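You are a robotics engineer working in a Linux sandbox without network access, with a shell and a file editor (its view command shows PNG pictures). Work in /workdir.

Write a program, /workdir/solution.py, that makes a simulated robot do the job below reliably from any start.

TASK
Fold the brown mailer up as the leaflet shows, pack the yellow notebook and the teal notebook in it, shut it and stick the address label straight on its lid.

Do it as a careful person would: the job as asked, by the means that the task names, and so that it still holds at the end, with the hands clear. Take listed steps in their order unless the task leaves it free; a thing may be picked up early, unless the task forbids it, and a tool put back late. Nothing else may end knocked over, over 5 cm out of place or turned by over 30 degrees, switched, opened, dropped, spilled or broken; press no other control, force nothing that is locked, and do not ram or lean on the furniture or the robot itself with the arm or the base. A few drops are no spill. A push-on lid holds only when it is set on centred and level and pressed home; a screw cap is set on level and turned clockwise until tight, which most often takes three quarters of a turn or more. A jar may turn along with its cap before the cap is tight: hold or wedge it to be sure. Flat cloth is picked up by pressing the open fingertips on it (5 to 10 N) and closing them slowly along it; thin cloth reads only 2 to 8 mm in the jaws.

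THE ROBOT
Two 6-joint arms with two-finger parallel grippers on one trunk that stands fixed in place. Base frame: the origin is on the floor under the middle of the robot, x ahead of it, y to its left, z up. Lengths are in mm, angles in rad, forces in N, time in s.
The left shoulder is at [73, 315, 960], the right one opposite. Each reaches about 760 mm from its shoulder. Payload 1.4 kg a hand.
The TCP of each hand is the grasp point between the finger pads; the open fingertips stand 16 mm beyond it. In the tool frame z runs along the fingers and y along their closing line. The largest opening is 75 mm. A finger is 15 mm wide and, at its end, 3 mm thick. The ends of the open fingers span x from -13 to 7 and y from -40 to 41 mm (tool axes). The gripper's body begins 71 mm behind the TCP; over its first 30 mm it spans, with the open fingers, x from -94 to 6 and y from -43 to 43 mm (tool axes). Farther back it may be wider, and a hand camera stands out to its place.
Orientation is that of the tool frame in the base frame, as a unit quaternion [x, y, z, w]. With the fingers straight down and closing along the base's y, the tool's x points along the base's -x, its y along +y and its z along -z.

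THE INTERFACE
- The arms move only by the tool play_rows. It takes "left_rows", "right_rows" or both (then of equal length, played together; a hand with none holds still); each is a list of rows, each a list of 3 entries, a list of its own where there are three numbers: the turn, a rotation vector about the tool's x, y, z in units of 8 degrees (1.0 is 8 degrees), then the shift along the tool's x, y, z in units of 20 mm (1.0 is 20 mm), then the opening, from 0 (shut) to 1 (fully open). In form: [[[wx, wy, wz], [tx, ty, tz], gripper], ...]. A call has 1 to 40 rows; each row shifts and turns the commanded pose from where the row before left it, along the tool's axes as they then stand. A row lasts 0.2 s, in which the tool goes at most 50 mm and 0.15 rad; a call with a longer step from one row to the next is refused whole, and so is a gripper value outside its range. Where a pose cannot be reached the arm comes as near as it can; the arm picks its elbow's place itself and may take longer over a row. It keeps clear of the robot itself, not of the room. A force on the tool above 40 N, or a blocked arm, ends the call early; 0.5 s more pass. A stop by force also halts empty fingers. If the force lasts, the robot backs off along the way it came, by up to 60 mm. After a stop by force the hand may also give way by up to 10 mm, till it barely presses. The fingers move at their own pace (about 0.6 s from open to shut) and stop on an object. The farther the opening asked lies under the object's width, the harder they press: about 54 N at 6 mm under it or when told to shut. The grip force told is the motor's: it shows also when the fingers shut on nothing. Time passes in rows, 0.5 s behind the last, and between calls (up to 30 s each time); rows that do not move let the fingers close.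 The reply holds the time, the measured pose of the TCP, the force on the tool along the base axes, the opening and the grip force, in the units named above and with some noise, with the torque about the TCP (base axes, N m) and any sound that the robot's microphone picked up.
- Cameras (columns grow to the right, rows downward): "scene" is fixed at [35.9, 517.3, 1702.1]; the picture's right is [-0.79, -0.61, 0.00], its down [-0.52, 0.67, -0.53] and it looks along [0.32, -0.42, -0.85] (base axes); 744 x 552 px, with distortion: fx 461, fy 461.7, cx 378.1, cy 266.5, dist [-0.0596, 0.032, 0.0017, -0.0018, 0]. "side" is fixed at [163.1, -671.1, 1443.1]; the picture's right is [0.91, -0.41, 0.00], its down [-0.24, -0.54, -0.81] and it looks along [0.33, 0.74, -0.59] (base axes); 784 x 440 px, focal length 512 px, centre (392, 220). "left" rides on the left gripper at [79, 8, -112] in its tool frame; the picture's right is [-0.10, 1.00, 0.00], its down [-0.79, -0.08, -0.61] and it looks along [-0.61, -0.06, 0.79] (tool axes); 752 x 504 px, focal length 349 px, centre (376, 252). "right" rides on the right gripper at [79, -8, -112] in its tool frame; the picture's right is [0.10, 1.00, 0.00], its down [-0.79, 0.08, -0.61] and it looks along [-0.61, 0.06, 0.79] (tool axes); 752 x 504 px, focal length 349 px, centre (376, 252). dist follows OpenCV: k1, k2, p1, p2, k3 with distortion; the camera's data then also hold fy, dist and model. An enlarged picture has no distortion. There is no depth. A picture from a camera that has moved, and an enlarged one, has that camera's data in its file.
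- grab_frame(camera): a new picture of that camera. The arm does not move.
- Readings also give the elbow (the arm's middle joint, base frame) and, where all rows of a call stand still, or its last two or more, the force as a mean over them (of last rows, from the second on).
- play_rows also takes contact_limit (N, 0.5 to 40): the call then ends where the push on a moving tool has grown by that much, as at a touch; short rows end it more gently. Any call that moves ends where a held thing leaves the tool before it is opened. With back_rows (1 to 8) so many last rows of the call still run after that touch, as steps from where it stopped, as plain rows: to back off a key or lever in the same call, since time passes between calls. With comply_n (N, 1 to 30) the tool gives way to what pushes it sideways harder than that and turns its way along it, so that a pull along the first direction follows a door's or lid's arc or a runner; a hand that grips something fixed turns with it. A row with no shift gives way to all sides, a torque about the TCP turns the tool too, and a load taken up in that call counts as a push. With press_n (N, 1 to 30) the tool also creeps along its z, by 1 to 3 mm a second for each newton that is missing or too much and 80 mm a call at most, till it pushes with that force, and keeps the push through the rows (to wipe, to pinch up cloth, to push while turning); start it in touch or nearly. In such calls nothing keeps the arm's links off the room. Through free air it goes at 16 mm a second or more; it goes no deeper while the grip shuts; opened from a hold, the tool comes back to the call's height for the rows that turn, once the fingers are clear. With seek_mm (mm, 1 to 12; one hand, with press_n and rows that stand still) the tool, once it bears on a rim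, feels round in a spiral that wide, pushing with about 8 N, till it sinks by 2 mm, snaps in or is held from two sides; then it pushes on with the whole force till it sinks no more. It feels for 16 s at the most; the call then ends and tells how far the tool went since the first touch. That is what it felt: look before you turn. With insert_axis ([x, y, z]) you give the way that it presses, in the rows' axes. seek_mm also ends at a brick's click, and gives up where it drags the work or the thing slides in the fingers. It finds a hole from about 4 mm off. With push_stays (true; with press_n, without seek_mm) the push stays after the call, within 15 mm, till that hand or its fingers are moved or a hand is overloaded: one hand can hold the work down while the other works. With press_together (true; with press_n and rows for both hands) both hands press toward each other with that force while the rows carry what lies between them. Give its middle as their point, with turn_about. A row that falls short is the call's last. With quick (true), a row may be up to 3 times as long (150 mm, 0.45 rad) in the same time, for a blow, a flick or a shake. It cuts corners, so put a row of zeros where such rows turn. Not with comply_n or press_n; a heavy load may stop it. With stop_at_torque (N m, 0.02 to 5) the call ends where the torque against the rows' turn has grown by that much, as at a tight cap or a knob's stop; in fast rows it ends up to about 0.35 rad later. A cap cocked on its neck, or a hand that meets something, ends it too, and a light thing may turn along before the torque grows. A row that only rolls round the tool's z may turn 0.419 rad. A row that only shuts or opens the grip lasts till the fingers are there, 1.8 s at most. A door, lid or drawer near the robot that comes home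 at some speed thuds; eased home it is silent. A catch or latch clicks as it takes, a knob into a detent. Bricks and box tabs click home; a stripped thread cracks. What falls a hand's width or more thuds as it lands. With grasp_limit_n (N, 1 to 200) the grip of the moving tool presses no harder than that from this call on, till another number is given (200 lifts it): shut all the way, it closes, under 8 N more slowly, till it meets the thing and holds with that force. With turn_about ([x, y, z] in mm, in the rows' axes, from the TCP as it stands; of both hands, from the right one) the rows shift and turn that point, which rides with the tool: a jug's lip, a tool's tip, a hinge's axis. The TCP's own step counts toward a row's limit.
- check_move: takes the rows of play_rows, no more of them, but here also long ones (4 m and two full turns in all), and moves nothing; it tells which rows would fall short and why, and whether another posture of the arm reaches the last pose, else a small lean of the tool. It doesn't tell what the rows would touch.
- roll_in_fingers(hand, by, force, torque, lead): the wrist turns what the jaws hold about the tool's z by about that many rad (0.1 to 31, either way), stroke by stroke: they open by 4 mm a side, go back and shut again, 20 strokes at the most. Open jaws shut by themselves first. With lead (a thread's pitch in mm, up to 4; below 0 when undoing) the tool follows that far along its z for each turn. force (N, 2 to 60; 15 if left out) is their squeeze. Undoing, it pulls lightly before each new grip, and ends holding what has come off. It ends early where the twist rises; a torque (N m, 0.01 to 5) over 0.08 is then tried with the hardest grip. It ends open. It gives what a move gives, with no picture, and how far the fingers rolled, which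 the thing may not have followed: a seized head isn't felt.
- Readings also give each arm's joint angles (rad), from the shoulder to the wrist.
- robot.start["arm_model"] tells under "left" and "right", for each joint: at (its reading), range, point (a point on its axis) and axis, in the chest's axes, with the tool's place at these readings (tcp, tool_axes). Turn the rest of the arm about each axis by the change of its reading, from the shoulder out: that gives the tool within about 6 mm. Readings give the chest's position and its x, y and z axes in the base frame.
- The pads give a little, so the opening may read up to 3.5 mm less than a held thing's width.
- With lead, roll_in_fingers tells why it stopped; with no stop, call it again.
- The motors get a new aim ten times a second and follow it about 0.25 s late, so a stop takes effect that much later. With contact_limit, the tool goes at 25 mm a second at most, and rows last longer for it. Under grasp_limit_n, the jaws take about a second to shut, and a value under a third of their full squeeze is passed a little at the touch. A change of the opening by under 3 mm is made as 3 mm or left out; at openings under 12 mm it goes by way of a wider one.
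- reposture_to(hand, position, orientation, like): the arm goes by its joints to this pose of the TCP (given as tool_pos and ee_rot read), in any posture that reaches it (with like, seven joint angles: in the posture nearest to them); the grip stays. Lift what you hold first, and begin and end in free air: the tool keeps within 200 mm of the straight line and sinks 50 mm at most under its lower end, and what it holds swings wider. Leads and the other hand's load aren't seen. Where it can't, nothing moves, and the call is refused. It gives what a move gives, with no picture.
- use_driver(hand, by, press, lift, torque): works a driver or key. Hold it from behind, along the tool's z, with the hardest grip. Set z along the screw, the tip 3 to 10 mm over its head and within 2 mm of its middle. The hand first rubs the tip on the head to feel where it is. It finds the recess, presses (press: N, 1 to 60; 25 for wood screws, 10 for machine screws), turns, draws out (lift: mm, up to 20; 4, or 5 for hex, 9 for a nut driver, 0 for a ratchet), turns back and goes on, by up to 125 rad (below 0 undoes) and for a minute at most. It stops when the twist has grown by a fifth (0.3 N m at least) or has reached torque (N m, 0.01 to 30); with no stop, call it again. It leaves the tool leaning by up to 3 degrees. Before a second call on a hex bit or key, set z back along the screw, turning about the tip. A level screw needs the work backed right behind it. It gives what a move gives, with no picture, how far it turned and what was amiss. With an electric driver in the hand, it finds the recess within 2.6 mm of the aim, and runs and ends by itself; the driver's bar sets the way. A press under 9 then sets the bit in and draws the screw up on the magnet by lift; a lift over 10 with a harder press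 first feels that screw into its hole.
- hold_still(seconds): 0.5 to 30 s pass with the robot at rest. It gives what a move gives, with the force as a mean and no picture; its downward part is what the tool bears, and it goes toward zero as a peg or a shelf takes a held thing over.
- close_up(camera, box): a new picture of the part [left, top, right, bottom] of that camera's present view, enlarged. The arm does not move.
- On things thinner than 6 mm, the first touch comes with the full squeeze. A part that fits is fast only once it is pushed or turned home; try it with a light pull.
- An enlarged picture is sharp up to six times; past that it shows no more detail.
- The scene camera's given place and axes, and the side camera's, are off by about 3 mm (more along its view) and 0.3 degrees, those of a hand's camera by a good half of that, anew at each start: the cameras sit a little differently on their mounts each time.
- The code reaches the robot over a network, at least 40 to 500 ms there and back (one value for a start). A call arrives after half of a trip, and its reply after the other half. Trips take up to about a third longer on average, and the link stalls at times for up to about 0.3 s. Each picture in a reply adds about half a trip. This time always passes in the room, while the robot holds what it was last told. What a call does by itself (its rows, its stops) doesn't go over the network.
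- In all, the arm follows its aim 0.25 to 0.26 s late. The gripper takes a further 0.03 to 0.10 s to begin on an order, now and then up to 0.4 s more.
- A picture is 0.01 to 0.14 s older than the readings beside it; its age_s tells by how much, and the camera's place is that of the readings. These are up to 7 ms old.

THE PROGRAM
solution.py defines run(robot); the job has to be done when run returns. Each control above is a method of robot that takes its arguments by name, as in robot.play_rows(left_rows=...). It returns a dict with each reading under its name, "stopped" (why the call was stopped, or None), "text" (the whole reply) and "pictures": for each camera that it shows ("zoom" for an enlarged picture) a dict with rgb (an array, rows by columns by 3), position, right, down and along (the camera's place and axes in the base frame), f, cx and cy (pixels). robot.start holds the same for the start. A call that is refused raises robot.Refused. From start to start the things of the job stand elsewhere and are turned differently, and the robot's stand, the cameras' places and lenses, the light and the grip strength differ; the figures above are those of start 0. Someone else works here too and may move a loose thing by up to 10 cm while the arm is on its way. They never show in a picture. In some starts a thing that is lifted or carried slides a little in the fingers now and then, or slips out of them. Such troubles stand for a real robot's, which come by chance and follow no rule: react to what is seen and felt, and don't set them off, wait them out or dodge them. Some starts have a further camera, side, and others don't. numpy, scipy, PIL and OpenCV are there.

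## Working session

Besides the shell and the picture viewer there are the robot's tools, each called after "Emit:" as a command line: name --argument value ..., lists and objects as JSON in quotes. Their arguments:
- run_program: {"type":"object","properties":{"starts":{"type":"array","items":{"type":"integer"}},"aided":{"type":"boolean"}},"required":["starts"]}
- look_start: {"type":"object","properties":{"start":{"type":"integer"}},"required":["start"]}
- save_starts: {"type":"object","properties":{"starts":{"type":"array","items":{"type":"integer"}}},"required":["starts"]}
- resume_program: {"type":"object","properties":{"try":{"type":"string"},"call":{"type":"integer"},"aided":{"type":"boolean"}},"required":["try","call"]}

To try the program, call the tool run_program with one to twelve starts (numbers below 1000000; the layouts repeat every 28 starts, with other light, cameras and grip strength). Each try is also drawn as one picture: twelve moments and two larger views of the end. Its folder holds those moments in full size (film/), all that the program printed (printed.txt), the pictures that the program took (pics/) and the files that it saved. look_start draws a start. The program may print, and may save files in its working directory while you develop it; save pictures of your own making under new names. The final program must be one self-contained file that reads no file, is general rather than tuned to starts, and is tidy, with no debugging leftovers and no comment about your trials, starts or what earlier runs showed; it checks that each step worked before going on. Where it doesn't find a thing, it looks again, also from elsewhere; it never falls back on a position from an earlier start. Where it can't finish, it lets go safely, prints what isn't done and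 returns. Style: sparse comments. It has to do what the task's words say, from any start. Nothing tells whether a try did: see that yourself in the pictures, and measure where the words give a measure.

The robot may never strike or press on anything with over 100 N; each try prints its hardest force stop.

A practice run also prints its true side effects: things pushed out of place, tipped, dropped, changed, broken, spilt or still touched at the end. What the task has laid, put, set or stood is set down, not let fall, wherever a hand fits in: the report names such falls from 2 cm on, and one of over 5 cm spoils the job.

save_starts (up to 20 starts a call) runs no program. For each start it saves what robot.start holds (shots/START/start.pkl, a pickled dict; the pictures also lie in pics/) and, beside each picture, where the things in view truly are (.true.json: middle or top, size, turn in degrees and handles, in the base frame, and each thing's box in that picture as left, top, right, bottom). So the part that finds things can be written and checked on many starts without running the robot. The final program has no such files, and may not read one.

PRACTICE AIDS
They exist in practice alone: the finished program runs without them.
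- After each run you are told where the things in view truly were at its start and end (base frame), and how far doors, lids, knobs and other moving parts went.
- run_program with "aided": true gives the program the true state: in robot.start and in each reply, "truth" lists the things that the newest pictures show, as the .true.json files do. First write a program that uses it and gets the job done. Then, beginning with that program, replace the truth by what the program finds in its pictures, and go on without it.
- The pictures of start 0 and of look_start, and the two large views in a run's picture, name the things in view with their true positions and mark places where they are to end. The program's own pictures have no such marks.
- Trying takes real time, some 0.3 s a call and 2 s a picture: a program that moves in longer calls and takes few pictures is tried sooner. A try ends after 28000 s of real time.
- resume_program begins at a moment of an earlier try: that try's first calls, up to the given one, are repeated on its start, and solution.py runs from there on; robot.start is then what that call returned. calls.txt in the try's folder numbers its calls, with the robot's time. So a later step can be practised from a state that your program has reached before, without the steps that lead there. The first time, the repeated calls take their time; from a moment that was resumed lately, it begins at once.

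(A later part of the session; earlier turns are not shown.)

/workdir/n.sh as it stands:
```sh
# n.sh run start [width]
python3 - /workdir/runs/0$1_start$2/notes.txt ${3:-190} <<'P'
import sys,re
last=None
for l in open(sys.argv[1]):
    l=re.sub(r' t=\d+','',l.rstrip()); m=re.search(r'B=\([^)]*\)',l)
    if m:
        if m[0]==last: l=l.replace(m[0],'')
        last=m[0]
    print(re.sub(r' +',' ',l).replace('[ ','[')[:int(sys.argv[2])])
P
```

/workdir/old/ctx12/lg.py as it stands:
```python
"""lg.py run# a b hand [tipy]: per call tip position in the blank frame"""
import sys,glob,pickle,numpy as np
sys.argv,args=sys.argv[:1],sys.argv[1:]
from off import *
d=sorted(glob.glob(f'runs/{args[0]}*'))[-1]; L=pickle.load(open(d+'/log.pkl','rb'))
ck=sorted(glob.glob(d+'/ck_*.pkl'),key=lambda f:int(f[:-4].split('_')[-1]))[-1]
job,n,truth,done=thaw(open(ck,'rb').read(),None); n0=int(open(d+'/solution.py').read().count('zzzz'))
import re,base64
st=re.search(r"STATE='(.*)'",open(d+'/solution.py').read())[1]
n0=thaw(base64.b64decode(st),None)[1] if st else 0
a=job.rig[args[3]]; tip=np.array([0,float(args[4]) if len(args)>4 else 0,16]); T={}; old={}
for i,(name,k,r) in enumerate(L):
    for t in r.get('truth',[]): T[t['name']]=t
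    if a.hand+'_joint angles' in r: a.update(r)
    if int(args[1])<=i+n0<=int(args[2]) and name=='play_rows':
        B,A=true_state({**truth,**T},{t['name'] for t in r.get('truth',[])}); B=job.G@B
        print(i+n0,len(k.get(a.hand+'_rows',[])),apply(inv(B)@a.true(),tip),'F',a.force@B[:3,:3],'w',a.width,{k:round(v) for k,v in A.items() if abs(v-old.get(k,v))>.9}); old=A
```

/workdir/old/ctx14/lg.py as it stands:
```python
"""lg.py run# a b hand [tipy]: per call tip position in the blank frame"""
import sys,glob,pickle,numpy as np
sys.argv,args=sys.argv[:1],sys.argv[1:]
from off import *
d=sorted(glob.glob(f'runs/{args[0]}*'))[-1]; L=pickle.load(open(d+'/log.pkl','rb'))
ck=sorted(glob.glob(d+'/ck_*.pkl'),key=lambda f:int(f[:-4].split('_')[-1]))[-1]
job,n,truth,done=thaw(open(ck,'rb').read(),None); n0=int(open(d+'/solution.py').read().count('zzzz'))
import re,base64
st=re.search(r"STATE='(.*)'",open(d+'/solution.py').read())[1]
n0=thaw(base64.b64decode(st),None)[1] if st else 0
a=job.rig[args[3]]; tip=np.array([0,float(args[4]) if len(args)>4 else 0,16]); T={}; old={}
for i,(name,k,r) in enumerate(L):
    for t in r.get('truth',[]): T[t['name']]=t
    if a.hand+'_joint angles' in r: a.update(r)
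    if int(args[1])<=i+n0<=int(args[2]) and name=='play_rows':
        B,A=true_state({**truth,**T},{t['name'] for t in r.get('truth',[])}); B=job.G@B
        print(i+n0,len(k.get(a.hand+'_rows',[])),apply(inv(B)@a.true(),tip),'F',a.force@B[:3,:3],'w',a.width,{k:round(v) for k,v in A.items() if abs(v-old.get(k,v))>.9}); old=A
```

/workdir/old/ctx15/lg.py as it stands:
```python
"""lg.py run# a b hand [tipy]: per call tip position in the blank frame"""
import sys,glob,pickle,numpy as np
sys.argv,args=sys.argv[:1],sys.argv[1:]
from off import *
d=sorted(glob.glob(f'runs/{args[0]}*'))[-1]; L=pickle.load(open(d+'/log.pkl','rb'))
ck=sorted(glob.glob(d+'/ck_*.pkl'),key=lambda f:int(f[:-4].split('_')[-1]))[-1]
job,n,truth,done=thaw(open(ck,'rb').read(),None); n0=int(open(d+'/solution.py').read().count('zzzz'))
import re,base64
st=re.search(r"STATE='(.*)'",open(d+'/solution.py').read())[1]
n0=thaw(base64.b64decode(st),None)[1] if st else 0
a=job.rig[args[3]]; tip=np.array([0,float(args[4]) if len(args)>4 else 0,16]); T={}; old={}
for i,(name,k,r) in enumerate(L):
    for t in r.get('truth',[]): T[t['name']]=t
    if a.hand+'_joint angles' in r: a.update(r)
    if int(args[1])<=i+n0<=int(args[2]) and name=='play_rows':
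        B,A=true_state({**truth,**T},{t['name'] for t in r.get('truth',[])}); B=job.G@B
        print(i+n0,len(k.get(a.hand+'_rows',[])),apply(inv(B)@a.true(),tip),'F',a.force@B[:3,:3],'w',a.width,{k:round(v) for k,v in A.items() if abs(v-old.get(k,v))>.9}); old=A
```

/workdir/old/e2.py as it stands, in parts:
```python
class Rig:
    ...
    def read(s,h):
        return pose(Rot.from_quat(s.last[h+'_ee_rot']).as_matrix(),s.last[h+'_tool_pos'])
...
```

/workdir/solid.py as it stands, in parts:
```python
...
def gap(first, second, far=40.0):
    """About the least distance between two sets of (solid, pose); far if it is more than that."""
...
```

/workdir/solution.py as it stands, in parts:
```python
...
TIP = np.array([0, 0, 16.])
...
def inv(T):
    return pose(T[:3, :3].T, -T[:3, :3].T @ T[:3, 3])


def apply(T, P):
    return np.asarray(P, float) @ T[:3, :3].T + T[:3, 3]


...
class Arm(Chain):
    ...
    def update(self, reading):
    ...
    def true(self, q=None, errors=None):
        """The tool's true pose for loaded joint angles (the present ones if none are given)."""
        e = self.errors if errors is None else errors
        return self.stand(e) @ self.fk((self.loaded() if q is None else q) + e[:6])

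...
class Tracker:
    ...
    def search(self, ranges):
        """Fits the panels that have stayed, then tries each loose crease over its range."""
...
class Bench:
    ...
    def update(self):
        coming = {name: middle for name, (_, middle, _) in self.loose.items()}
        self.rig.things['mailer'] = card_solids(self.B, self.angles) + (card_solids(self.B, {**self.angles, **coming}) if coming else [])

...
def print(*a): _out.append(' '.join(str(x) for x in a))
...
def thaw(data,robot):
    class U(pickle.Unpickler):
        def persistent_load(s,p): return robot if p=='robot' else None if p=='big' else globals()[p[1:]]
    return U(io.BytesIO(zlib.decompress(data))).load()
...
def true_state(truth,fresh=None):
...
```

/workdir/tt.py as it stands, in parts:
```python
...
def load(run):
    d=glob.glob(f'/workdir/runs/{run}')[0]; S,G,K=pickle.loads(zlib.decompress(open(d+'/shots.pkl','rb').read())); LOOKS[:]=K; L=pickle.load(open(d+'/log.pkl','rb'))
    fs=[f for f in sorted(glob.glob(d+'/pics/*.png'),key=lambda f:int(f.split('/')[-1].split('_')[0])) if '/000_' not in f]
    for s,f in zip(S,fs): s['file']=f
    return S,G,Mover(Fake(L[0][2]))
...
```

```bash
cd /workdir && python lg.py 071_start26 254 275 | cut -c1-260; echo; python lg.py 071_start27 236 262 | cut -c1-260
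```

```text
254 t=821.7 r9 [211.1 -29.3  33.3] z[-0.2  0.2 -0.9] x[-0.1 -1.  -0.2] F[-2. -4. -0.] w0  | M [-0.  0. -0.] yaw-56 t0  
255 t=824.5 r9 [197.2 -33.8  -0.8] z[-0.2  0.2 -0.9] x[-0.1 -1.  -0.2] F[7. 5. 2.] w0  | M [-0.  0. -0.] yaw-56 t0 topR=0 
256 t=826.4 r5 [178.1 -31.9  34.2] z[-0.3  0.3 -0.9] x[-0.1 -1.  -0.3] F[ 3. -3. -0.] w0  | M [-0.  0. -0.] yaw-56 t0 outerR=9 topR=9 innerR=38 
257 t=828.4 r5 [159.  -24.1  61.1] z[-0.3  0.4 -0.9] x[-0.2 -0.9 -0.4] F[ 3.  2. -0.] w0  | M [-0.  0. -0.] yaw-56 t0 outerR=25 topR=11 innerR=41 
258 t=830.0 r3 [141.6 -13.5  76.3] z[-0.3  0.5 -0.8] x[-0.2 -0.8 -0.5] F[3. 1. 0.] w24  | M [-0.  0. -0.] yaw-56 t0 outerR=48 bearR=83 
259 t=831.5 r3 [121.3  -7.5  78.7] z[-0.3  0.5 -0.8] x[-0.2 -0.8 -0.5] F[ 2. -1. -1.] w52  | M [-0.  0. -0.] yaw-56 t0 outerR=75 topR=9 innerR=36 bearR=87 
260 t=833.9 r7 [88.9 -8.4 66.5] z[-0.1  0.5 -0.8] x[-0.  -0.8 -0.5] F[ 2. -3.  4.] w52  | M [-0.  0. -0.] yaw-56 t0 fearR=90 outerR=90 topR=16 innerR=57 bearR=90 
261 t=835.7 r4 [87.2 -8.2 48.5] z[-0.   0.5 -0.8] x[-0.  -0.8 -0.5] F[0. 1. 3.] w52  | M [-0.  0. -0.] yaw-56 t0 innerR=89 
262 t=839.0 r12 [86.8 -8.1  9.5] z[ 0.   0.5 -0.8] x[-0.  -0.8 -0.5] F[ 0. -0.  3.] w28  | M [-0.  0. -0.] yaw-56 t0 topR=12 innerR=138 
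263 t=840.3 r1 [87.9 -7.9  8.9] z[ 0.   0.5 -0.8] x[-0.  -0.8 -0.5] F[-1.  3. -0.] w25  | M [-0.  0. -0.] yaw-56 t0 topR=16 
264 t=842.3 r4 [88.9 -7.6  8.2] z[-0.   0.5 -0.8] x[-0.  -0.8 -0.5] F[-3. -6. -1.] w22  | M [-0.  0. -0.] yaw-56 t0 topR=24 innerR=134 
265 t=844.0 r4 [91.  -6.2  9.8] z[-0.   0.5 -0.8] x[ 0.  -0.8 -0.5] F[-2.  4. -6.] w18  | M [0. 1. 0.] yaw-56 t0 topR=33 innerR=131 
266 t=846.0 r5 [95.3 -8.1  9.3] z[ 0.1  0.5 -0.8] x[ 0.  -0.8 -0.5] F[ 0. -2.  0.] w12  | M [1. 0. 2.] yaw-56 t1 topR=51 innerR=125 
267 t=848.0 r5 [96.8 -9.3  8.6] z[ 0.1  0.5 -0.8] x[ 0.1 -0.8 -0.5] F[ 5. -2.  5.] w12  | M [1. 0. 2.] yaw-56 t1 topR=59 innerR=120 
268 t=850.0 r5 [ 96.5 -11.3   4.3] z[ 0.1  0.5 -0.8] x[ 0.1 -0.9 -0.5] F[ 3.  1. 11.] w12  | M [ 1.  0. -0.] yaw-56 t0  
269 t=852.1 r6 [98.5 -7.9  8.4] z[ 0.2  0.5 -0.8] x[ 0.1 -0.8 -0.5] F[ 6. -5.  4.] w15  | M [1. 0. 2.] yaw-56 t1  
270 t=854.1 r5 [97.9 -9.6  4.9] z[ 0.2  0.5 -0.8] x[ 0.1 -0.9 -0.5] F[ 7. -2. 10.] w16  | M [ 1.  0. -0.] yaw-56 t0  
271 t=856.1 r5 [ 99.5 -10.2   5. ] z[ 0.3  0.5 -0.8] x[ 0.1 -0.9 -0.5] F[ 8. -4. 18.] w20  | M [ 1.  0. -0.] yaw-56 t0  
272 t=858.2 r5 [93.8 -7.9  6.6] z[ 0.   0.5 -0.8] x[-0.  -0.8 -0.5] F[-1.  3. -4.] w9  | M [1. 0. 0.] yaw-56 t0 topR=59 innerR=120 
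273 t=859.9 r1 [94.6 -7.9  6.6] z[ 0.   0.5 -0.8] x[-0.  -0.8 -0.5] F[0. 0. 0.] w38  | M [ 1.  0. -0.] yaw-56 t0 outerR=88 topR=47 innerR=112 
274 t=861.9 r4 [ 89.1 -10.9  51.5] z[-0.   0.5 -0.9] x[-0.  -0.9 -0.5] F[ 0. -4.  2.] w37  | M [ 3. -3. -0.] yaw-58 t0 fearR=86 outerR=50 topR=38 innerR=84 bearR=83 stopped in row 4 (left hand): the force on the tool passed its limit at 40 N (the readings are 
275 t=863.5 l3 [-57.5 -30.3   6.1] z[ 0.3  0.3 -0.9] x[ 0.6 -0.8  0. ] F[-1.  1.  0.] w22  | M [ 3. -4. -0.] yaw-58 t0  

236 t=623.4 r26 [ 66.2 -40.3  25.9] z[-0.2  0.3 -0.9] x[-0.3 -0.9 -0.2] F[ 2. -0.  0.] w0  | M [-0.  0. -0.] yaw-90 t0  
237 t=629.0  | M [-0.  0. -0.] yaw-90 t0  
238 t=631.3 r8 [ 94.2 -28.9  83.9] z[-0.2  0.3 -0.9] x[-0.5 -0.8 -0.1] F[ 2. -3. -3.] w0  | M [-0.  0. -0.] yaw-90 t0 fearR=86 
239 t=634.4 r9 [ 67.3 -26.6 137.6] z[-0.7  0.2 -0.6] x[-0.2 -1.  -0.1] F[ 0.  1. -1.] w0  | M [-0.  0. -0.] yaw-90 t0  
242 t=639.6 r15 [ 59.8 -98.9  50.9] z[ 0.   0.2 -1. ] x[-0.8 -0.6 -0.1] F[ 3. -2.  2.] w0  | M [-0.  0. -0.] yaw-90 t0  
243 t=643.1 r14 [ 58.4 -62.8  38.2] z[ 0.   0.2 -1. ] x[-0.8 -0.6 -0.2] F[ 1. -3.  1.] w0  | M [-0.  2. -0.] yaw-89 t0 front=92 
244 t=644.9 r6 [ 61.7 -98.4  51.8] z[ 0.   0.2 -1. ] x[-0.8 -0.6 -0.1] F[ 0.  0. -2.] w0  | M [-0.  2. -0.] yaw-89 t0 front=83 
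245 t=650.2 r22 [ 54.4 144.9 212.8] z[-0.1  0.4 -0.9] x[-0.7 -0.7 -0.3] F[ 1. -2.  0.] w0  | M [-0.  2. -0.] yaw-89 t0  
246 t=655.4 r23 [ 55.3  46.5 197.4] z[-0.1  0.4 -0.9] x[-0.7 -0.7 -0.2] F[-1.  3.  1.] w0  | M [-0.  2. -0.] yaw-89 t0 lid=9 back=92 
247 t=658.7 r13 [ 52.5 141.8 213.2] z[-0.1  0.4 -0.9] x[-0.7 -0.7 -0.2] F[ 2. -5. -2.] w0  | M [-0.  2. -0.] yaw-89 t0 lid=2 back=88 
248 t=663.3 r16 [132.1 -17.6 205.2] z[-0.7 -0.  -0.7] x[ 0. -1.  0.] F[-1. -0.  1.] w0  | M [-0.  2. -0.] yaw-89 t0  
251 t=666.4 r9 [211.3 -24.5  28.5] z[-0.2  0.2 -0.9] x[-0.  -1.  -0.2] F[1. 0. 1.] w0  | M [-0.  2. -0.] yaw-89 t0  
252 t=669.0 r9 [198.9 -29.8  -1.6] z[-0.2  0.2 -0.9] x[-0.  -1.  -0.2] F[ 7. -7.  4.] w0  | M [-0.  3. -0.] yaw-89 t0  
253 t=670.6 r5 [184.4 -28.5  32.8] z[-0.3  0.3 -0.9] x[-0.1 -1.  -0.3] F[ 2.  4. -2.] w0  | M [-0.  3. -0.] yaw-89 t0 outerR=7 topR=10 innerR=33 
254 t=672.2 r5 [165.5 -20.7  60.1] z[-0.3  0.4 -0.9] x[-0.1 -0.9 -0.4] F[2. 1. 0.] w0  | M [-1.  4. -0.] yaw-88 t0 outerR=22 topR=13 innerR=36 
255 t=673.4 r3 [143.1  -7.6  79.1] z[-0.3  0.5 -0.8] x[-0.1 -0.9 -0.5] F[ 3. -0. -3.] w18  | M [-1.  4. -0.] yaw-88 t0 outerR=50 topR=11 innerR=32 
256 t=674.7 r3 [122.4  -1.2  79.8] z[-0.3  0.5 -0.8] x[-0.2 -0.8 -0.5] F[ 2. -3.  1.] w48  | M [-1.  4. -0.] yaw-88 t0 bearR=88 outerR=75 topR=9 innerR=30 
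257 t=676.0 r1 [121.7  -0.3  78.1] z[-0.3  0.5 -0.8] x[-0.2 -0.8 -0.5] F[ 3. -1.  2.] w52  | M [-1.  4. -0.] yaw-88 t0 outerR=77 innerR=29 
258 t=678.0 r7 [88.9 -1.6 67.9] z[-0.1  0.5 -0.8] x[-0.  -0.8 -0.5] F[ 5. -3.  2.] w52  | M [-1.  4. -0.] yaw-88 t0 bearR=90 outerR=90 topR=26 innerR=43 fearR=90 
259 t=679.5 r4 [83.  -2.5 50.3] z[-0.   0.5 -0.8] x[ 0.  -0.8 -0.5] F[-1.  1.  4.] w52  | M [-1.  4. -0.] yaw-88 t0 topR=52 innerR=44 
260 t=682.5 r12 [85.  -0.6 15.7] z[-0.   0.5 -0.8] x[ 0.  -0.8 -0.5] F[ 1. -0.  5.] w28  | M [-1.  4. -0.] yaw-88 t0 front=86 topR=98 innerR=52 fearR=91 
261 t=683.7 r1 [86.6 -1.2 15.4] z[-0.   0.5 -0.8] x[ 0.  -0.8 -0.5] F[ 1. -1.  5.] w22  | M [-1.  4. -0.] yaw-88 t0 topR=91 innerR=68 fearR=90 
262 t=685.1 r4 [88.5 -1.2 16.6] z[-0.   0.5 -0.8] x[ 0.  -0.8 -0.6] F[1. 1. 1.] w18  | M [-1.  4. -0.] yaw-88 t0 front=84 topR=81 innerR=83 
```

```bash
cd /workdir && bash n.sh 71 10 200 2>/dev/null | grep -v '^cal\|^found\|^glance' | sed -n '/fold the front wall 0/,$p' | head -90
```

```text
== fold the front wall 0 #166 real=578 cpu=39
settle [388.7 178.4 -166.5] 40 -> [400 105 190] 24 91
dragged 0.0 to [400. 105. -170.] #171 B=(396.1,116.0,-173.3) bearL=-13 back=82 |l e=[-0.6 -0.5 -3.3] F=[0.4 3.9 -9.2] w=74
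look q=0.94 n=410 lesc err: x-1.5 y-1.4 front-2.3 #175 B=(396.1,115.6,-173.4)
settle [394.5 114.2 -173.7] 37 -> [400 105 190] 21 93
dragged 1.0 to [400. 105. -170.] #178 B=(398.5,112.8,-170.5) back=80 |l e=[8.6 -0.7 -2.7] F=[3.2 1. -8.8] w=75
look q=0.91 n=422 lesc err: y-1.0 front-2.6 #182 B=(397.7,112.4,-170.4)
settle [398.3 111.4 -170.7] 19 -> None 3 95
fit right [66.9 3.5 221.3 24.8 33. ] 20.0
touch #188 B=(397.8,112.2,-170.4) |l e=[3. 1. 1.] F=[-0.2 4.2 -0.8] w=0 |r e=[7.6 2.3 -7. ] F=[0.6 -3.6 -22.6] w=0
sweep 29 lag -12 rho 39/44 R 5.0 #189 B=(400.0,107.8,-173.5) front=37
sweep 57 lag 3 rho 41/41 R 3.9 #190 B=(400.6,106.9,-174.1) front=48
sweep 70 lag 7 rho 39/40 R 4.2 #191 B=(400.6,105.9,-174.7) front=54
sweep 79 lag 6 rho 38/39 R 4.7 #192 B=(401.6,104.4,-175.6) front=60
sweep 88 lag 5 rho 39/37 R 5.2 #193 B=(401.6,103.9,-175.7) front=66
sweep 99 lag 2 rho 40/37 R 5.6 #194 B=(401.6,103.7,-175.9) front=79
sweep 114 lag 7 rho 35/36 R 5.7 #195 front=86
sweep 123 lag 10 rho 32/36 R 6.2 #196 front=91
sweep 128 lag 10 rho 29/36 R 7.0 #197 B=(401.6,103.4,-176.1) front=93
sweep 134 lag 12 rho 25/36 R 7.7 #198 front=96
sweep 138 lag 9 rho 21/36 R 8.6 #199 B=(401.6,103.3,-176.3) front=95
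sweep 145 lag -9 rho 12/36 R 9.2 #200 B=(401.7,101.3,-177.4) front=80
Trying again to fold the front wall: the finger has slipped along the flap.
look q=0.86 n=432 risi unsure err: front-3.8 back-2.8 lid+3.9 fearR-5.6 #209 B=(402.3,91.0,177.4) front=51
look q=0.88 n=642 risile err: #211 
== fold the front wall 1 #211 real=708 cpu=52
settle [401.8 90.7 177. ] 797 -> [400 105 190] 22 84
resync left 55 [3.7 -2.7 7.7]
dragged 1.0 to [400. 105. -170.] #216 B=(401.7,117.7,-172.1) back=77 |l e=[7.2 1.5 -2.8] F=[4.3 0.1 -10.4] w=75
look q=0.94 n=436 lesc err: x-2.3 #220 B=(401.3,117.8,-172.2)
settle [399. 117.4 -172.2] 18 -> None 5 86
fit right [59.8 4.4 218.3 22.7 33.1] 20.0
touch #226 B=(401.1,117.7,-172.0) |l e=[3.4 -0.9 -0.9] F=[0.3 0.1 0.7] w=0 |r e=[4.6 2.6 -6.9] F=[0.7 -3.7 -23.3] w=0
sweep 65 lag -14 rho 35/37 R 5.0 #227 B=(401.3,117.7,-172.1) front=78
sweep 95 lag 4 rho 35/37 R 4.0 #228 front=89
sweep 107 lag 6 rho 34/36 R 4.3 #229 B=(401.1,117.8,-172.3) front=99
sweep 117 lag 7 rho 33/36 R 4.8 #230 front=108
sweep 126 lag 5 rho 34/36 R 5.2 #231 front=120
sweep 137 lag 1 rho 34/36 R 5.6 #232 front=134
sweep 152 lag 12 rho 35/36 R 5.7 #233 fearR=-4 fearL=-4 front=137
sweep 155 lag 14 rho 35/36 R 6.5 #234 fearR=-10 fearL=-10 front=140
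sweep 155 lag 12 rho 35/36 R 7.5 #235 fearR=-13 fearL=-13 front=141
sweep 155 lag 11 rho 35/36 R 8.4 #236 fearR=-16 fearL=-16 front=142
sweep 155 lag 11 rho 36/36 R 9.2 #237 fearR=-18 fearL=-18
over #238 fearR=-21 fearL=-21 front=144 |l e=[4.8 -3.6 2.7] F=[-1.4 5.6 -11.6] w=0 |r e=[5.1 2.8 -7. ] F=[0.5 -3.8 -23.4] w=0
look q=0.93 n=487 lesc err: x-2.3 #245 B=(401.1,117.9,-172.4) fearR=-8 fearL=-8 front=85
== lift a side flap 0 #246 real=814 cpu=60
settle [398.8 117.9 -172.3] 24052 -> [385 150 290] 80 401
fit left [55. -11.8 19.4 19.9] 8.4
fit right [-22.3 20.7 11.1 13.9] 20.0
gripped #251 B=(400.9,115.7,-172.5) front=98 |r e=[1. 2.2 -2.8] F=[0.9 0.8 2.3] w=3
look q=0.88 n=495 risc err: #257 B=(385.0,152.7,-70.7) front=85
settle [384.2 152.6 -70.6] 56 -> None 43 403
fit right [38.1 9.3 31.1] 20.0
pinched 0.0 #261 B=(385.2,151.7,-70.5) innerR=11 |r e=[-1.9 -3.2 -6.6] F=[-1.2 0.1 -20.7] w=56
look q=0.89 n=694 lesc unsure err: x+2.3 y-1.2 #265 B=(385.1,152.8,-70.4)
look q=0.91 n=986 lescri unsure err: x+0.9 topR+3.7 #267 B=(385.2,152.7,-70.5)
== fold a side wall 0 #268 real=903 cpu=78
settle [386.1 152. -70.7] 57 -> [430 150 280] 42 237
fit left [0. 0. 0. 12.] 20.0
gripped #273 B=(386.3,152.7,-70.6) front=96 |l e=[-2.3 -0.4 -0.4] F=[0.2 -0.1 0.7] w=3
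look q=0.90 n=600 lesc err: #279 B=(431.2,149.2,-79.9) front=85
settle [431.5 149.3 -80. ] 40 -> None 27 238
fit right [135.5 32.4 204. 0. ] 20.0
fit right [128.4 18.5 217.5 0.3] 20.0
fit left [-62.5 -19.4 21.1 29.5 316.3] 20.0
ear #286 B=(431.5,149.4,-79.6) bearR=147 |r e=[-0.3 4.1 1.5] F=[-0.4 0.4 -0.4] w=0
ear #290 B=(431.3,149.3,-79.7) fearR=145 front=84 bearR=86 |r e=[2.7 -3.9 0.4] F=[-1.1 -0.1 -1.1] w=0
look q=0.89 n=411 risc err: #294 B=(431.1,149.4,-79.5) fearR=85 front=83
fit right [90. 20. 240.] 20.0
straight #296 B=(432.7,149.8,-78.6) front=92 |r e=[-1.6 8.6 2.9] F=[-0.3 2. 0.3] w=0
fit right [101.4 27.7 215.3] -60.9
Trying again to fold a side wall: there is no room for the right hand.
look q=0.91 n=691 lesc err: #306 B=(432.5,150.6,-78.6) front=85
== fold a side wall 1 #306 real=1043 cpu=94
settle [433. 150.3 -78.9] 39 -> None 29 44
fit right [135. 28. 212. 0.1] 20.0
fit right [130. 22. 208. 0.3] 20.0
fit left [-58.4 -23. 18.7 30.3 323.4] 20.0
fit right [90. 20. 240.] 20.0
straight #312 B=(434.0,151.2,-77.5) front=92 |r e=[-2.1 8. 3.1] F=[-0.1 2.1 0.3] w=0
fit right [109.9 27. 212.4] -60.9
Trying again to fold a side wall: there is no room for the right hand.
look q=0.92 n=588 risc err: topR+3.4 innerR-2.5 #322 B=(432.0,152.2,-77.5) front=85
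== fold a side wall 2 #322 real=1086 cpu=100
settle [432.1 152. -77.7] 39 -> None 29 46
fit right [135. 28. 212. 0.1] 20.0
fit right [130. 22. 208. 0.3] 20.0
fit left [-58.7 -21.6 16.4 29.7 325.3] 20.0
fit right [90. 20. 240.] 20.0
```

```bash
cd /workdir && cat > pz.py <<'P'
import sys,pickle,glob,re
runs=sys.argv[1:]; sys.argv=sys.argv[:1]
from off import *
for d in sorted(sum([glob.glob(f'runs/0{r}_start*') for r in runs],[])):
    L=pickle.load(open(d+'/log.pkl','rb')); N=open(d+'/notes.txt').read()
    ck=sorted(glob.glob(d+'/ck_*.pkl'),key=lambda f:int(f[:-4].split('_')[-1]))[-1]
    job=thaw(open(ck,'rb').read(),None)[0]
    st=re.search(r"STATE='(.*)'",open(d+'/solution.py').read())[1]
    n0=thaw(base64.b64decode(st),None)[1] if st else 0
    ns={int(m[2])-n0:m[1] for m in re.finditer(r'pinched ([\d.]+) #(\d+)',N)}
    T={}
    for i,(name,k,r) in enumerate(L):
        for t in r.get('truth',[]): T[t['name']]=t
        if 'left_joint angles' in r:
            for a in job.rig.arms.values(): a.update(r)
        for n in ns:
            if n-2<=i<=n:
                h='left' if 'left_rows' in k else 'right'; a=job.rig[h]
                B,A=true_state(T,{t['name'] for t in r.get('truth',[])}); B=job.G@B; P=inv(B)@a.true()
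                if i==n-2: print(d[5:],n+n0,h[0],end=': '); A0=A
                tips=sorted([apply(P,TIP+s*a.width/2*Y) for s in (1,-1)],key=lambda p:np.hypot(*p[:2]))
                ax=int(abs(tips[1][1])>abs(tips[1][0]))
                print(f"[{abs(tips[0][ax]):.1f},{tips[0][2]:.1f} {abs(tips[1][ax]):.1f},{tips[1][2]:.1f} w{a.width:.1f} g{r[h+'_grasp_force']:.0f} Fz{r[h+'_wrist_force'][2]:.0f} M{B[0,3]:.1f},{B[1,3]:.1f}]",end=' ')
                if i==n: print(' '.join(f'{k}={v:.0f}' for k,v in A.items() if abs(v-A0[k])>2))
P
python pz.py 70 71
```

```text
071_start10 105 l: [40.8,-1.6 115.6,-4.4 w74.9 g0 Fz21 M389.8,177.8] [43.0,-2.0 109.2,-4.6 w66.3 g17 Fz22 M389.2,179.7] [47.7,-1.8 96.8,24.0 w55.4 g0 Fz17 M389.8,178.4] front=26
071_start10 261 r: [129.9,-3.2 204.8,-5.4 w74.9 g0 Fz23 M384.7,152.7] [129.8,-3.0 200.8,-5.1 w71.0 g13 Fz23 M385.1,150.9] [133.9,-2.5 181.6,26.4 w55.8 g0 Fz21 M385.2,151.7] innerR=11
071_start13 88 l: [38.3,-4.5 112.6,-7.6 w74.4 g0 Fz23 M419.1,-13.3] [43.8,-4.4 106.7,-7.3 w63.0 g15 Fz23 M419.9,-11.5] [46.8,-2.9 95.9,22.3 w55.2 g9 Fz20 M419.9,-11.5] front=38
071_start18 120 l: [38.9,-0.6 113.5,-3.6 w74.7 g0 Fz24 M411.9,182.3] [42.4,-0.5 106.3,-3.4 w63.9 g15 Fz24 M411.9,184.1] [44.7,0.7 95.8,26.7 w57.4 g10 Fz24 M411.9,184.1] front=40
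071_start20 92 r: [38.2,0.1 113.0,-3.3 w74.9 g0 Fz25 M425.3,-126.4] [39.5,0.1 106.7,-3.3 w67.3 g15 Fz25 M426.1,-128.2] [40.1,0.7 95.0,27.5 w61.1 g9 Fz24 M426.1,-128.2] front=41
071_start20 184 r: [126.2,0.5 201.1,-2.4 w74.9 g0 Fz26 M428.9,-6.7] [127.1,0.8 199.6,-1.9 w72.6 g10 Fz26 M429.0,-7.2] [128.5,1.4 183.0,33.8 w63.4 g7 Fz23 M429.0,-7.2] topR=11 innerR=36
071_start20 261 l: [129.2,-2.5 203.8,-2.4 w74.6 g0 Fz24 M417.5,-133.8] [139.9,-2.0 196.7,-1.9 w56.8 g5 Fz25 M417.5,-133.8] [137.0,-1.2 182.3,29.1 w54.5 g0 Fz22 M417.5,-133.8] 
071_start20 270 l: [132.0,-3.0 206.6,-4.6 w74.6 g0 Fz24 M418.1,-137.1] [131.3,-2.2 202.3,-3.9 w71.0 g12 Fz25 M417.8,-135.8] [132.8,-1.5 185.3,29.8 w61.1 g6 Fz21 M417.8,-135.8] innerL=30 topL=14
071_start26 100 r: [40.0,-2.6 114.1,-5.9 w74.2 g0 Fz24 M419.4,-78.3] [41.2,-2.7 107.4,-5.9 w66.2 g16 Fz23 M420.4,-80.1] [43.9,-1.6 95.2,24.4 w57.5 g9 Fz21 M420.4,-80.1] front=40
071_start26 211 r: [126.1,-1.8 200.6,-2.7 w74.5 g0 Fz24 M369.5,39.5] [137.2,-1.5 194.2,-2.1 w57.0 g5 Fz24 M369.5,39.8] [135.9,-1.2 179.9,31.4 w54.8 g0 Fz20 M369.5,39.8] 
071_start26 221 r: [127.2,-2.0 201.6,-5.0 w74.5 g0 Fz24 M368.5,41.3] [127.4,-1.3 199.3,-4.1 w72.0 g12 Fz25 M369.4,40.3] [129.4,-0.9 179.4,33.8 w60.8 g8 Fz24 M368.8,41.1] topR=7 innerR=45
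071_start27 100 r: [36.8,-4.3 111.4,-7.6 w74.7 g0 Fz21 M403.6,-106.0] [44.2,-4.5 104.2,-7.5 w60.1 g15 Fz22 M404.6,-107.7] [52.1,-3.7 95.8,19.1 w49.3 g0 Fz19 M403.6,-104.6] front=12
071_start27 208 r: [128.3,-3.3 203.3,-6.0 w75.0 g0 Fz21 M404.1,9.8] [129.8,-3.5 199.8,-6.1 w70.1 g11 Fz23 M403.8,8.6] [132.9,-2.5 180.1,31.8 w58.3 g6 Fz19 M403.8,8.6] topR=11 innerR=39
071_start27 302 l: [132.1,0.2 206.7,-2.0 w74.7 g0 Fz24 M408.7,57.7] [132.1,0.6 202.8,-1.4 w70.7 g12 Fz25 M408.7,59.0] [135.2,0.5 184.4,32.4 w58.6 g6 Fz20 M408.7,58.7] topL=11 innerL=35
```

```bash
cd /workdir
mkdir -p old/ctx17 && cp *.py old/ctx17/ && for d in runs/07[01]_start*; do echo "$d: $(grep -E 'resync|out of reach|stopped' $d/notes.txt | sed -E 's/resync (l|r)[a-z]* /\1/; s/.*out of reach.*/OOR/; s/.*left the tool.*/LT/; s/^ .*stopped.*/STOP/; /^Trying/d' | tr -s ' ' | head -24 | tr '\n' ' ' | cut -c1-420)"; done
```

```text
runs/070_start12: l79 [2.1 3.4 5.2] l82 [-0.7 -0.2 8.7] LT r1 [-3.3 0.8 5.1] r2 [ 0.3 -1.6 -2.2] r3 [ 3. -0.9 -0.5] l3 [-1.5 -0.2 -0.3] 
runs/070_start13: r47 [-7. -2.8 0.2] r51 [-1.1 0.4 -7.8] 
runs/070_start20: r42 [ 8.8 -1.1 2.3] 
runs/070_start21: r53 [2.5 3.9 6.3] l76 [-3. 3.4 -4.1] l1 [-7. 4.5 -6.8] l1 [ 6.7 -4.8 8.4] l2 [ 0.9 -0.4 -0.4] l3 [ 0.7 1.1 -0.8] 
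runs/070_start26: r1 [-4.6 -5.5 -7.2] r1 [8.3 1. 6. ] r1 [-3.2 1.3 10.9] r2 [-2.1 -0.2 -5.6] r3 [-0.8 1.4 -3.6] l1 [ 0.9 2.8 -1.2] l2 [-3.5 -1.6 -2.8] l3 [-0.2 -1.2 0.5] r7 [-4.3 -0.7 -6.7] LT r1 [-0.2 0.2 -3.3] l3 [ 2.3 -1.1 3.6] r2 [ 1.6 -5.8 -2. ] 
runs/070_start27: r1 [-155.4 141.4 46.9] r2 [ 0.5 1.2 -0.5] r3 [ 0.4 -1.1 -0.2] l33 [ 0. -2.6 6. ] r27 [ 6. -0.8 2.4] r29 [2.3 2.3 7.3] STOP r1 [-0.3 -1.6 1.1] l3 [ 0.5 -2.3 0.2] r2 [ 0. 1. -1.1] 
runs/071_start10: l55 [ 3.7 -2.7 7.7] 
runs/071_start13: r1 [ 11.7 -22.3 36.2] r1 [ -7.7 21.9 -25.3] r2 [-1.5 -1.2 -5.5] r3 [-2.6 -0.2 -2.3] r1 [ 7.6 5.8 41.5] r1 [ 3.6 -9.2 -4.4] r1 [123.3 76.2 145.4] r2 [-1.2 -0.8 0.7] r3 [-2.2 -6. -4.2] 
runs/071_start18: r52 [0. 6.4 1.9] STOP l3 [-3.3 0.8 -3.3] r1 [4.2 3.1 5.5] r2 [-0.8 2.1 3.7] STOP l3 [-0.7 -0.7 -1.8] r1 [3.3 1.7 5. ] l1 [ 33.5 -25.8 37.7] STOP l1 [-0.7 -1.8 5.5] l2 [-1.8 -0.4 2.2] l3 [ 3.1 -3.6 1.5] l4 [ 0. -1.7 6.7] l7 [5.2 3.4 2.8] r2 [2.2 0.3 0.6] STOP l3 [-1.1 -2.2 0.4] r1 [3.8 1.3 5.8] r2 [-4.8 1.3 -2.3] STOP l3 [ 0.2 1.8 -2. ] r1 [2. 1.8 5.1] 
runs/071_start20: r1 [-7.5 -5.3 -6. ] r1 [8.3 3.4 7.8] r2 [-1.4 1.9 -2.4] r3 [ 0.2 -1.3 0.9] l68 [-5.2 2.4 -4.8] r14 [-7. -1.9 -3. ] l80 [ 1.9 1.8 -6. ] r16 [-7.2 -1.7 -3.1] 
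runs/071_start26: STOP r1 [ 0.2 -2.2 -4.7] l3 [1.6 0.8 1.4] r2 [-1.2 1.5 2.6] r3 [ 0.8 1.8 -1.2] 
runs/071_start27: l46 [-4.9 3.7 -1.8] l89 [-2.5 2.5 -6.3] l100 [5. 1.7 3.7] LT r1 [-4.2 1.1 3.2] l3 [ 1.1 1. -1.4] r2 [ 1.6 -3.5 -2.6] r3 [0.2 1.9 0.8] 
```

```bash
cd /workdir && grep -h 'out of reach' runs/07[01]_start*/notes.txt | cut -c1-150 | head -20; bash n.sh 71 18 200 2>/dev/null | sed -n 1,32p; cat sight.py
```

```text
== find the things 0 #0 real=0 cpu=1
blank 1.7911885 [455.7 239.6]
cal scene 0.62 221
cal side 0.47 179
cal left [188, 199, 245, 240, 165, 202, 200, 185, 183]
cal side 0.92 334
cal scene 0.95 333
cal right [216, 180, 167, 163, 196, 167, 178, 203, 165]
cal [453.5 234.6] -156.95711157192258 [0.2, 0.18, 0.27, 0.33, 0.33, 0.27, 0.52, 0.32, 0.34, 0.38, 0.47, 0.3, 0.2, 0.24, 0.52, 0.55, 0.3, 0.23, 0.28, 0.4, 0.29, 0.63]
G [-4.9 1.1] -0.0
found notebook holder #56 [480.5 450.6 761.5] 31.1 [0.98] teal [0.2 0.5 0. ] yellow [0.2 0.4 0. ]
found notebook holder #57 [480.2 449.2 761.5] 31.1 [0.98, 0.98] teal [-0.8 -0.5 0. ] yellow [-0.8 -0.6 0. ]
found label #60 [632.2 -30.6 761.5] -10.9 [0.39] err [262.2 174.3 0. ] 97.2
found label #61 [630.4 -25.1 761.5] -12.0 [0.4, 0.4] err [260.3 179.8 0. ] 96.0
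found label #63 [630.4 -25.1 761.5] -12.0 [0.4, 0.4, 0.28] err [260.3 179.8 0. ] 96.0
found label #65 [628.9 -24.5 761.5] -13.4 [0.4, 0.4, 0.28, 0.24] err [258.9 180.4 0. ] 94.6
found label #68 [628.9 -24.5 761.5] -13.4 [0.4, 0.4, 0.28, 0.24, 0.16] err [258.9 180.4 0. ] 94.6
found label #71 [628.9 -24.5 761.5] -13.4 [0.4, 0.4, 0.28, 0.24, 0.16, 0.15] err [258.9 180.4 0. ] 94.6
found label #73 [635.4 -23.1 761.5] -8.6 [0.39, 0.39, 0.28, 0.21, 0.17, 0.16, 0.43] err [265.3 181.8 0. ] 99.4
found label #74 [633.8 -33. 761.5] -12.0 [0.36, 0.36, 0.28, 0.24, 0.15, 0.16, 0.42, 0.42] err [263.8 171.9 0. ] 96.0
Trying again to find the things: the label is not in sight.
== find the things 1 #78 real=157 cpu=21
G [-4.9 1.1] -0.0
found notebook holder #88 [480. 451.4 761.5] 32.3 [0.93] teal [0.7 1.4 0. ] yellow [-0.4 1.4 0. ]
found notebook holder #90 [479.9 451.4 761.5] 32.3 [0.93, 0.63] teal [0.7 1.5 0. ] yellow [-0.4 1.4 0. ]
found label #93 [374. -204. 761.5] -106.9 [0.83] err [4. 0.9 0. ] 1.2
found label #95 [371.3 -206.5 761.5] -106.9 [0.8, 0.84] err [1.3 -1.7 0. ] 1.2
look q=0.94 n=452 lesc err: #98 B=(453.5,234.6,-157.0)
rim 250.5 depth 669.1058124682548 694.1058124682548
== lift the front wall 0 #99 real=203 cpu=25
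settle [454.2 234.3 -157. ] 10281 -> [415 180 170] 42 224
glance 52/54


def across(view, P, along, out, T=None):
    """Picture positions of edge points, with the edges' normals there that point to the side of out."""
    uv = view.project(P, T)
    t = view.project(P + along, T) - uv
    n = np.c_[t[:, 1], -t[:, 0]] / np.maximum(np.linalg.norm(t, axis=1, keepdims=True), 1e-6)
    return uv, n * np.where(((view.project(P + out, T) - uv) * n).sum(1, keepdims=True) < 0, -1, 1)


def match_outline(view, B, T, reach):
    """The flat blank's outline in a view: model points, where they show, and the normals."""
    out = FLAT_OUT @ B[:3, :3].T
    uv, n = across(view, apply(B, FLAT), np.cross(Z, out), out, T)
    shift, ok = find_edges(view, view.warm, uv, n, reach, 5 if view.f[0] < 600 else 3)
    ok &= view.inside(uv, 3)
    return FLAT[ok], (uv + shift[:, None] * n)[ok], n[ok]


def align(view, B, reaches):
    """Matches the outline while the camera is let go where the picture says."""
    T = view.T
    for reach in reaches:
        P, seen, n = match = match_outline(view, B, T, reach)
        if len(P) < 30:
            return None
        miss = lambda d: ((view.project(apply(B, P), nudge(T, d)) - seen) * n).sum(1)
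        d, _ = solve(miss, np.zeros(6), [1e-4] * 3 + [0.05] * 3, (np.zeros(6), [0.03] * 3 + [6] * 3), max(reach / 2, 1))
        good = (np.abs(miss(d)) < 1.2).sum()
        T = nudge(T, d)
    return match if good > max(60, 0.7 * len(P)) else None


class Eyes:
    """Takes pictures with true camera poses, and learns those poses from the flat blank."""

    def __init__(self, rig):
        self.rig, self.robot = rig, rig.robot
        self.whole = {c: View(p) for c, p in rig.robot.start['pictures'].items()}
        self.offsets = {c: np.eye(4) for c in self.whole if c not in HANDS}

    def shoot(self, camera, around=None, size=260.0):
        """A new view; of a fixed camera enlarged about a point, if one is given."""
        whole = self.whole[camera]
        if around is not None and camera not in HANDS:
            T = self.offsets[camera] @ whole.T
            half = np.minimum(max(size * whole.f[0] / np.linalg.norm(around - T[:3, 3]), 60) * np.array([1, 0.8]), [whole.w / 2, whole.h / 2])
            uv = np.clip(whole.project(around, T), half, [whole.w, whole.h] - half)
            view = View(self.robot.close_up(camera=camera, box=[int(v) for v in np.r_[uv - half, uv + half]])['pictures']['zoom'], whole.gain)
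        else:
            view = View(self.robot.grab_frame(camera=camera)['pictures'][camera])
        return self.mount(view, camera)

    def preview(self, camera, q=None):
        """A view without its picture: where the camera would be and what the robot would hide."""
        return self.mount(copy.copy(self.whole[camera]), camera, q)

    def mount(self, view, camera, q=None):
        rig = self.rig
        view.camera, view.told = camera, view.T
        if camera in HANDS:
            view.q = rig[camera].loaded() if q is None else q + rig[camera].sag(q)
        self.place(view)
        own = [] if camera not in HANDS else rig.body(camera, q, rig[camera].width / 75 if q is None else 0)
        view.hide(own[:9] + own[20:] + [part for h in HANDS if h != camera for part in rig.body(h, opening=rig[h].width / 75)])
        return view

    def place(self, view):
        view.T = self.rig[view.camera].camera(view.q) if view.camera in HANDS else self.offsets[view.camera] @ view.told

    def look_pose(self, hand, target, direction, distance, turn):
        """The tool pose from which the free part of the hand's picture shows the target."""
        R = aim(direction, [np.cos(turn), np.sin(turn), 0]) @ rot(Y * 0.33)
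        return pose(R, target - unit(direction) * distance - R @ self.rig[hand].mount[:3, 3])

    def outlooks(self, hand, target, count, distances, slant=0.9):
        """Free poses, with their joint angles, from which the hand's camera shows a target."""
        rig, arm, found = self.rig, self.rig[hand], []
        around = rig.around(hand)
        for _ in range(60 * count):
            way = np.r_[RANDOM.uniform(-slant, slant, 2), -1]
            T = self.look_pose(hand, target + RANDOM.uniform(-30, 30, 3) * [1, 1, 0], way, RANDOM.uniform(*distances), RANDOM.uniform(0, 2 * np.pi))
            if T[0, 3] < 570 and abs(T[1, 3]) < 470 and arm.slack(T) > 0.15 and rig.room(hand, arm.joints_for(T), 0, around) >= 25:
                found.append((arm.joints_for(T), T))
                if len(found) == count:
                    break
        return found

    def peek(self, hands, target, worth, views=(), distances=(220, 380)):
        """Takes a picture from where it is worth the most, and not from the direction of the views; worth judges a preview."""
        rig, options = self.rig, []
        for h in hands:
            for q, T in [(None, None)] + self.outlooks(h, target, 50 // len(hands), distances, 1.2):
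                view = self.preview(h, q)
                known = max([0.8] + [unit(view.T[:3, 3] - target) @ unit(v.T[:3, 3] - target) for v in views])
                options.append((worth(view) - 8 * known - (0 if q is None else 0.15 + 0.05 * np.abs(q - rig[h].q).sum()), h, T))
        for _, hand, T in sorted(options, key=lambda option: -option[0]):
            if T is None:
                break
            with contextlib.suppress(Stuck):
                rig.travel(hand, T, 0, rest=3)
                break
        return self.shoot(hand)

    def regard(self, hand, T, marks, views=(), normal=Z, square=0.85):
        """A picture of marks at a pose; square is the cosine to their normal that is enough."""
        P = apply(T, np.vstack([P for *_, P in marks]))

        def worth(view):
            way = view.T[:3, 3] - P.mean(0)
            return view.share(P) * (6 - 5 * max(square - abs(unit(way) @ T[:3, :3] @ normal), 0) - np.linalg.norm(way) / 300)

        return self.peek([hand], P.mean(0), worth, views, (190, 380))

    def scan(self, hand, views=()):
        """A picture of the hand's half of the table."""
        P = plane(TABLE + 60, (280, 660), (-180, 181), 45).reshape(-1, 3) + 320 * self.rig[hand].s * Y
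        return self.peek([hand], P.mean(0), lambda view: 6 * view.share(P), views, (340, 480))

    def tour(self, hand, target, count):
        """Poses that show the target from postures as different as can be."""
        found, chosen = self.outlooks(hand, target, 70, (270, 400)), [(self.rig[hand].q, None)]
        for _ in range(min(count, len(found))):
            chosen.append(max(found, key=lambda f: min(np.linalg.norm((f[0] - c[0]) * [2, 2, 2, 1, 1, 0.7]) for c in chosen)))
        order, left = chosen[:1], chosen[1:]
        while left:
            order.append(left.pop(int(np.argmin([np.abs(c[0] - order[-1][0]).sum() for c in left]))))
        return [T for _, T in order[1:]]

    def fit_arm(self, hand, B, matches):
        arm = self.rig[hand]
        miss = lambda e: np.concatenate([((v.project(apply(B, P), arm.camera(v.q, e)) - seen) * n).sum(1) for v, (P, seen, n) in matches])
        for scale in (30, 6, 2):
            arm.errors, _ = solve(miss, arm.errors, arm.SIGMA * 1e-3, (np.zeros(18), arm.SIGMA), scale)

    def fit_all(self, B, matches):
        """Both arms' errors, the fixed cameras and the blank's pose together."""
        rig, cameras = self.rig, list(self.offsets)

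        def unpack(x):
            moves = {c: nudge(self.whole[c].T, x[39 + 6 * i:45 + 6 * i]) @ inv(self.whole[c].T) for i, c in enumerate(cameras)}
            return flat_pose(*x[36:39]), dict(zip(HANDS, (x[:18], x[18:36]))), moves

        def miss(x):
            B, errors, moves = unpack(x)
            at = lambda v: rig[v.camera].camera(v.q, errors[v.camera]) if v.camera in HANDS else moves[v.camera] @ v.told
            return np.concatenate([((v.project(apply(B, P), at(v)) - seen) * n).sum(1) for v, (P, seen, n) in matches])

        sigma = np.r_[Arm.SIGMA, Arm.SIGMA, 100, 100, 1, ([0.006] * 3 + [3, 3, 6]) * len(cameras)]
        mean = np.r_[np.zeros(36), B[:2, 3], yaw_of(B), np.zeros(6 * len(cameras))]
        x = np.r_[rig['left'].errors, rig['right'].errors, mean[36:]]
        for scale in (12, 3):
            x, _ = solve(miss, x, sigma * 1e-3, (mean, sigma), scale)
        B, errors, self.offsets = unpack(x)
        for h in HANDS:
            rig[h].errors, rig[h].goal = errors[h], None
        return B

    def find_blank(self):
        """The flat blank's rough pose, and the views that showed it."""
        self.rig.clear()
        views = [self.shoot(c) for c in self.whole]
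        for k in range(4):
            for T in self.tour(HANDS[k % 2], np.array([440, 0, TABLE]), min(k, 1)):
                self.rig.travel(HANDS[k % 2], T, 0, rest=3)
                views.append(self.shoot(HANDS[k % 2]))
                self.rig.park(HANDS[k % 2])
            score, B = locate(views, mailer_marks({}), np.arange(0, 360, 4), (450, 50), (250, 400))
            print('blank', score, B[:2, 3])  #DEV
            if score > 0.9:
                return B
        raise Stuck('the flat mailer is not in sight')

    def calibrate(self):
        """Returns the blank's pose and the views taken."""
        rig, B = self.rig, self.find_blank()
        middle, views, matches = apply(B, [0, 50, 0]), [], []
        for h in HANDS:
            mine = []
            for T in self.tour(h, middle, 9):
                for c in self.offsets:
                    shown = self.preview(c).share(apply(B, FLAT))
                    if shown > max([0.4] + [v.shown + 0.2 for v in views if v.camera == c]):
                        views.append(self.shoot(c, middle, 310))
                        views[-1].shown = shown
                        matches.append((views[-1], align(views[-1], B, (24, 16, 10, 6, 4, 3))))
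                        print('cal', c, round(shown, 2), matches[-1][1] and len(matches[-1][1][0]))  #DEV
                rig.travel(h, T, 0, rest=3)
                views.append(self.shoot(h))
                match = align(views[-1], B, (40, 30, 20, 12, 8, 5, 3, 2)[2 * (len(mine) > 2):])
                if match:
                    mine.append((views[-1], match))
                    self.fit_arm(h, B, mine)
            print('cal', h, [len(m[1][0]) for m in mine])  #DEV
            if len(mine) < 5:
                raise Stuck(f'the {h} camera does not show the mailer well enough')
            matches += mine
            rig.park(h)
        matches = [m for m in matches if m[1]]
        self.offsets = {c: T for c, T in self.offsets.items() if any(v.camera == c for v, _ in matches)}
        views = [v for v in views if v.camera in (*HANDS, *self.offsets)]
        for _ in range(2):
            B = self.fit_all(B, matches)
            for view in views:
                self.place(view)
            misses = np.array([np.median(np.abs(((v.project(apply(B, P)) - seen) * n).sum(1))) for v, (P, seen, n) in matches if len(P)])
            matches = [(v, match_outline(v, B, v.T, 3)) for v in views]
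        print('cal', B[:2, 3], np.degrees(yaw_of(B)), np.round(misses, 2).tolist())  #DEV
        if np.mean(misses > 1.2) > 0.2:
            raise Stuck('the pictures of the mailer do not agree')
        return B, views
```

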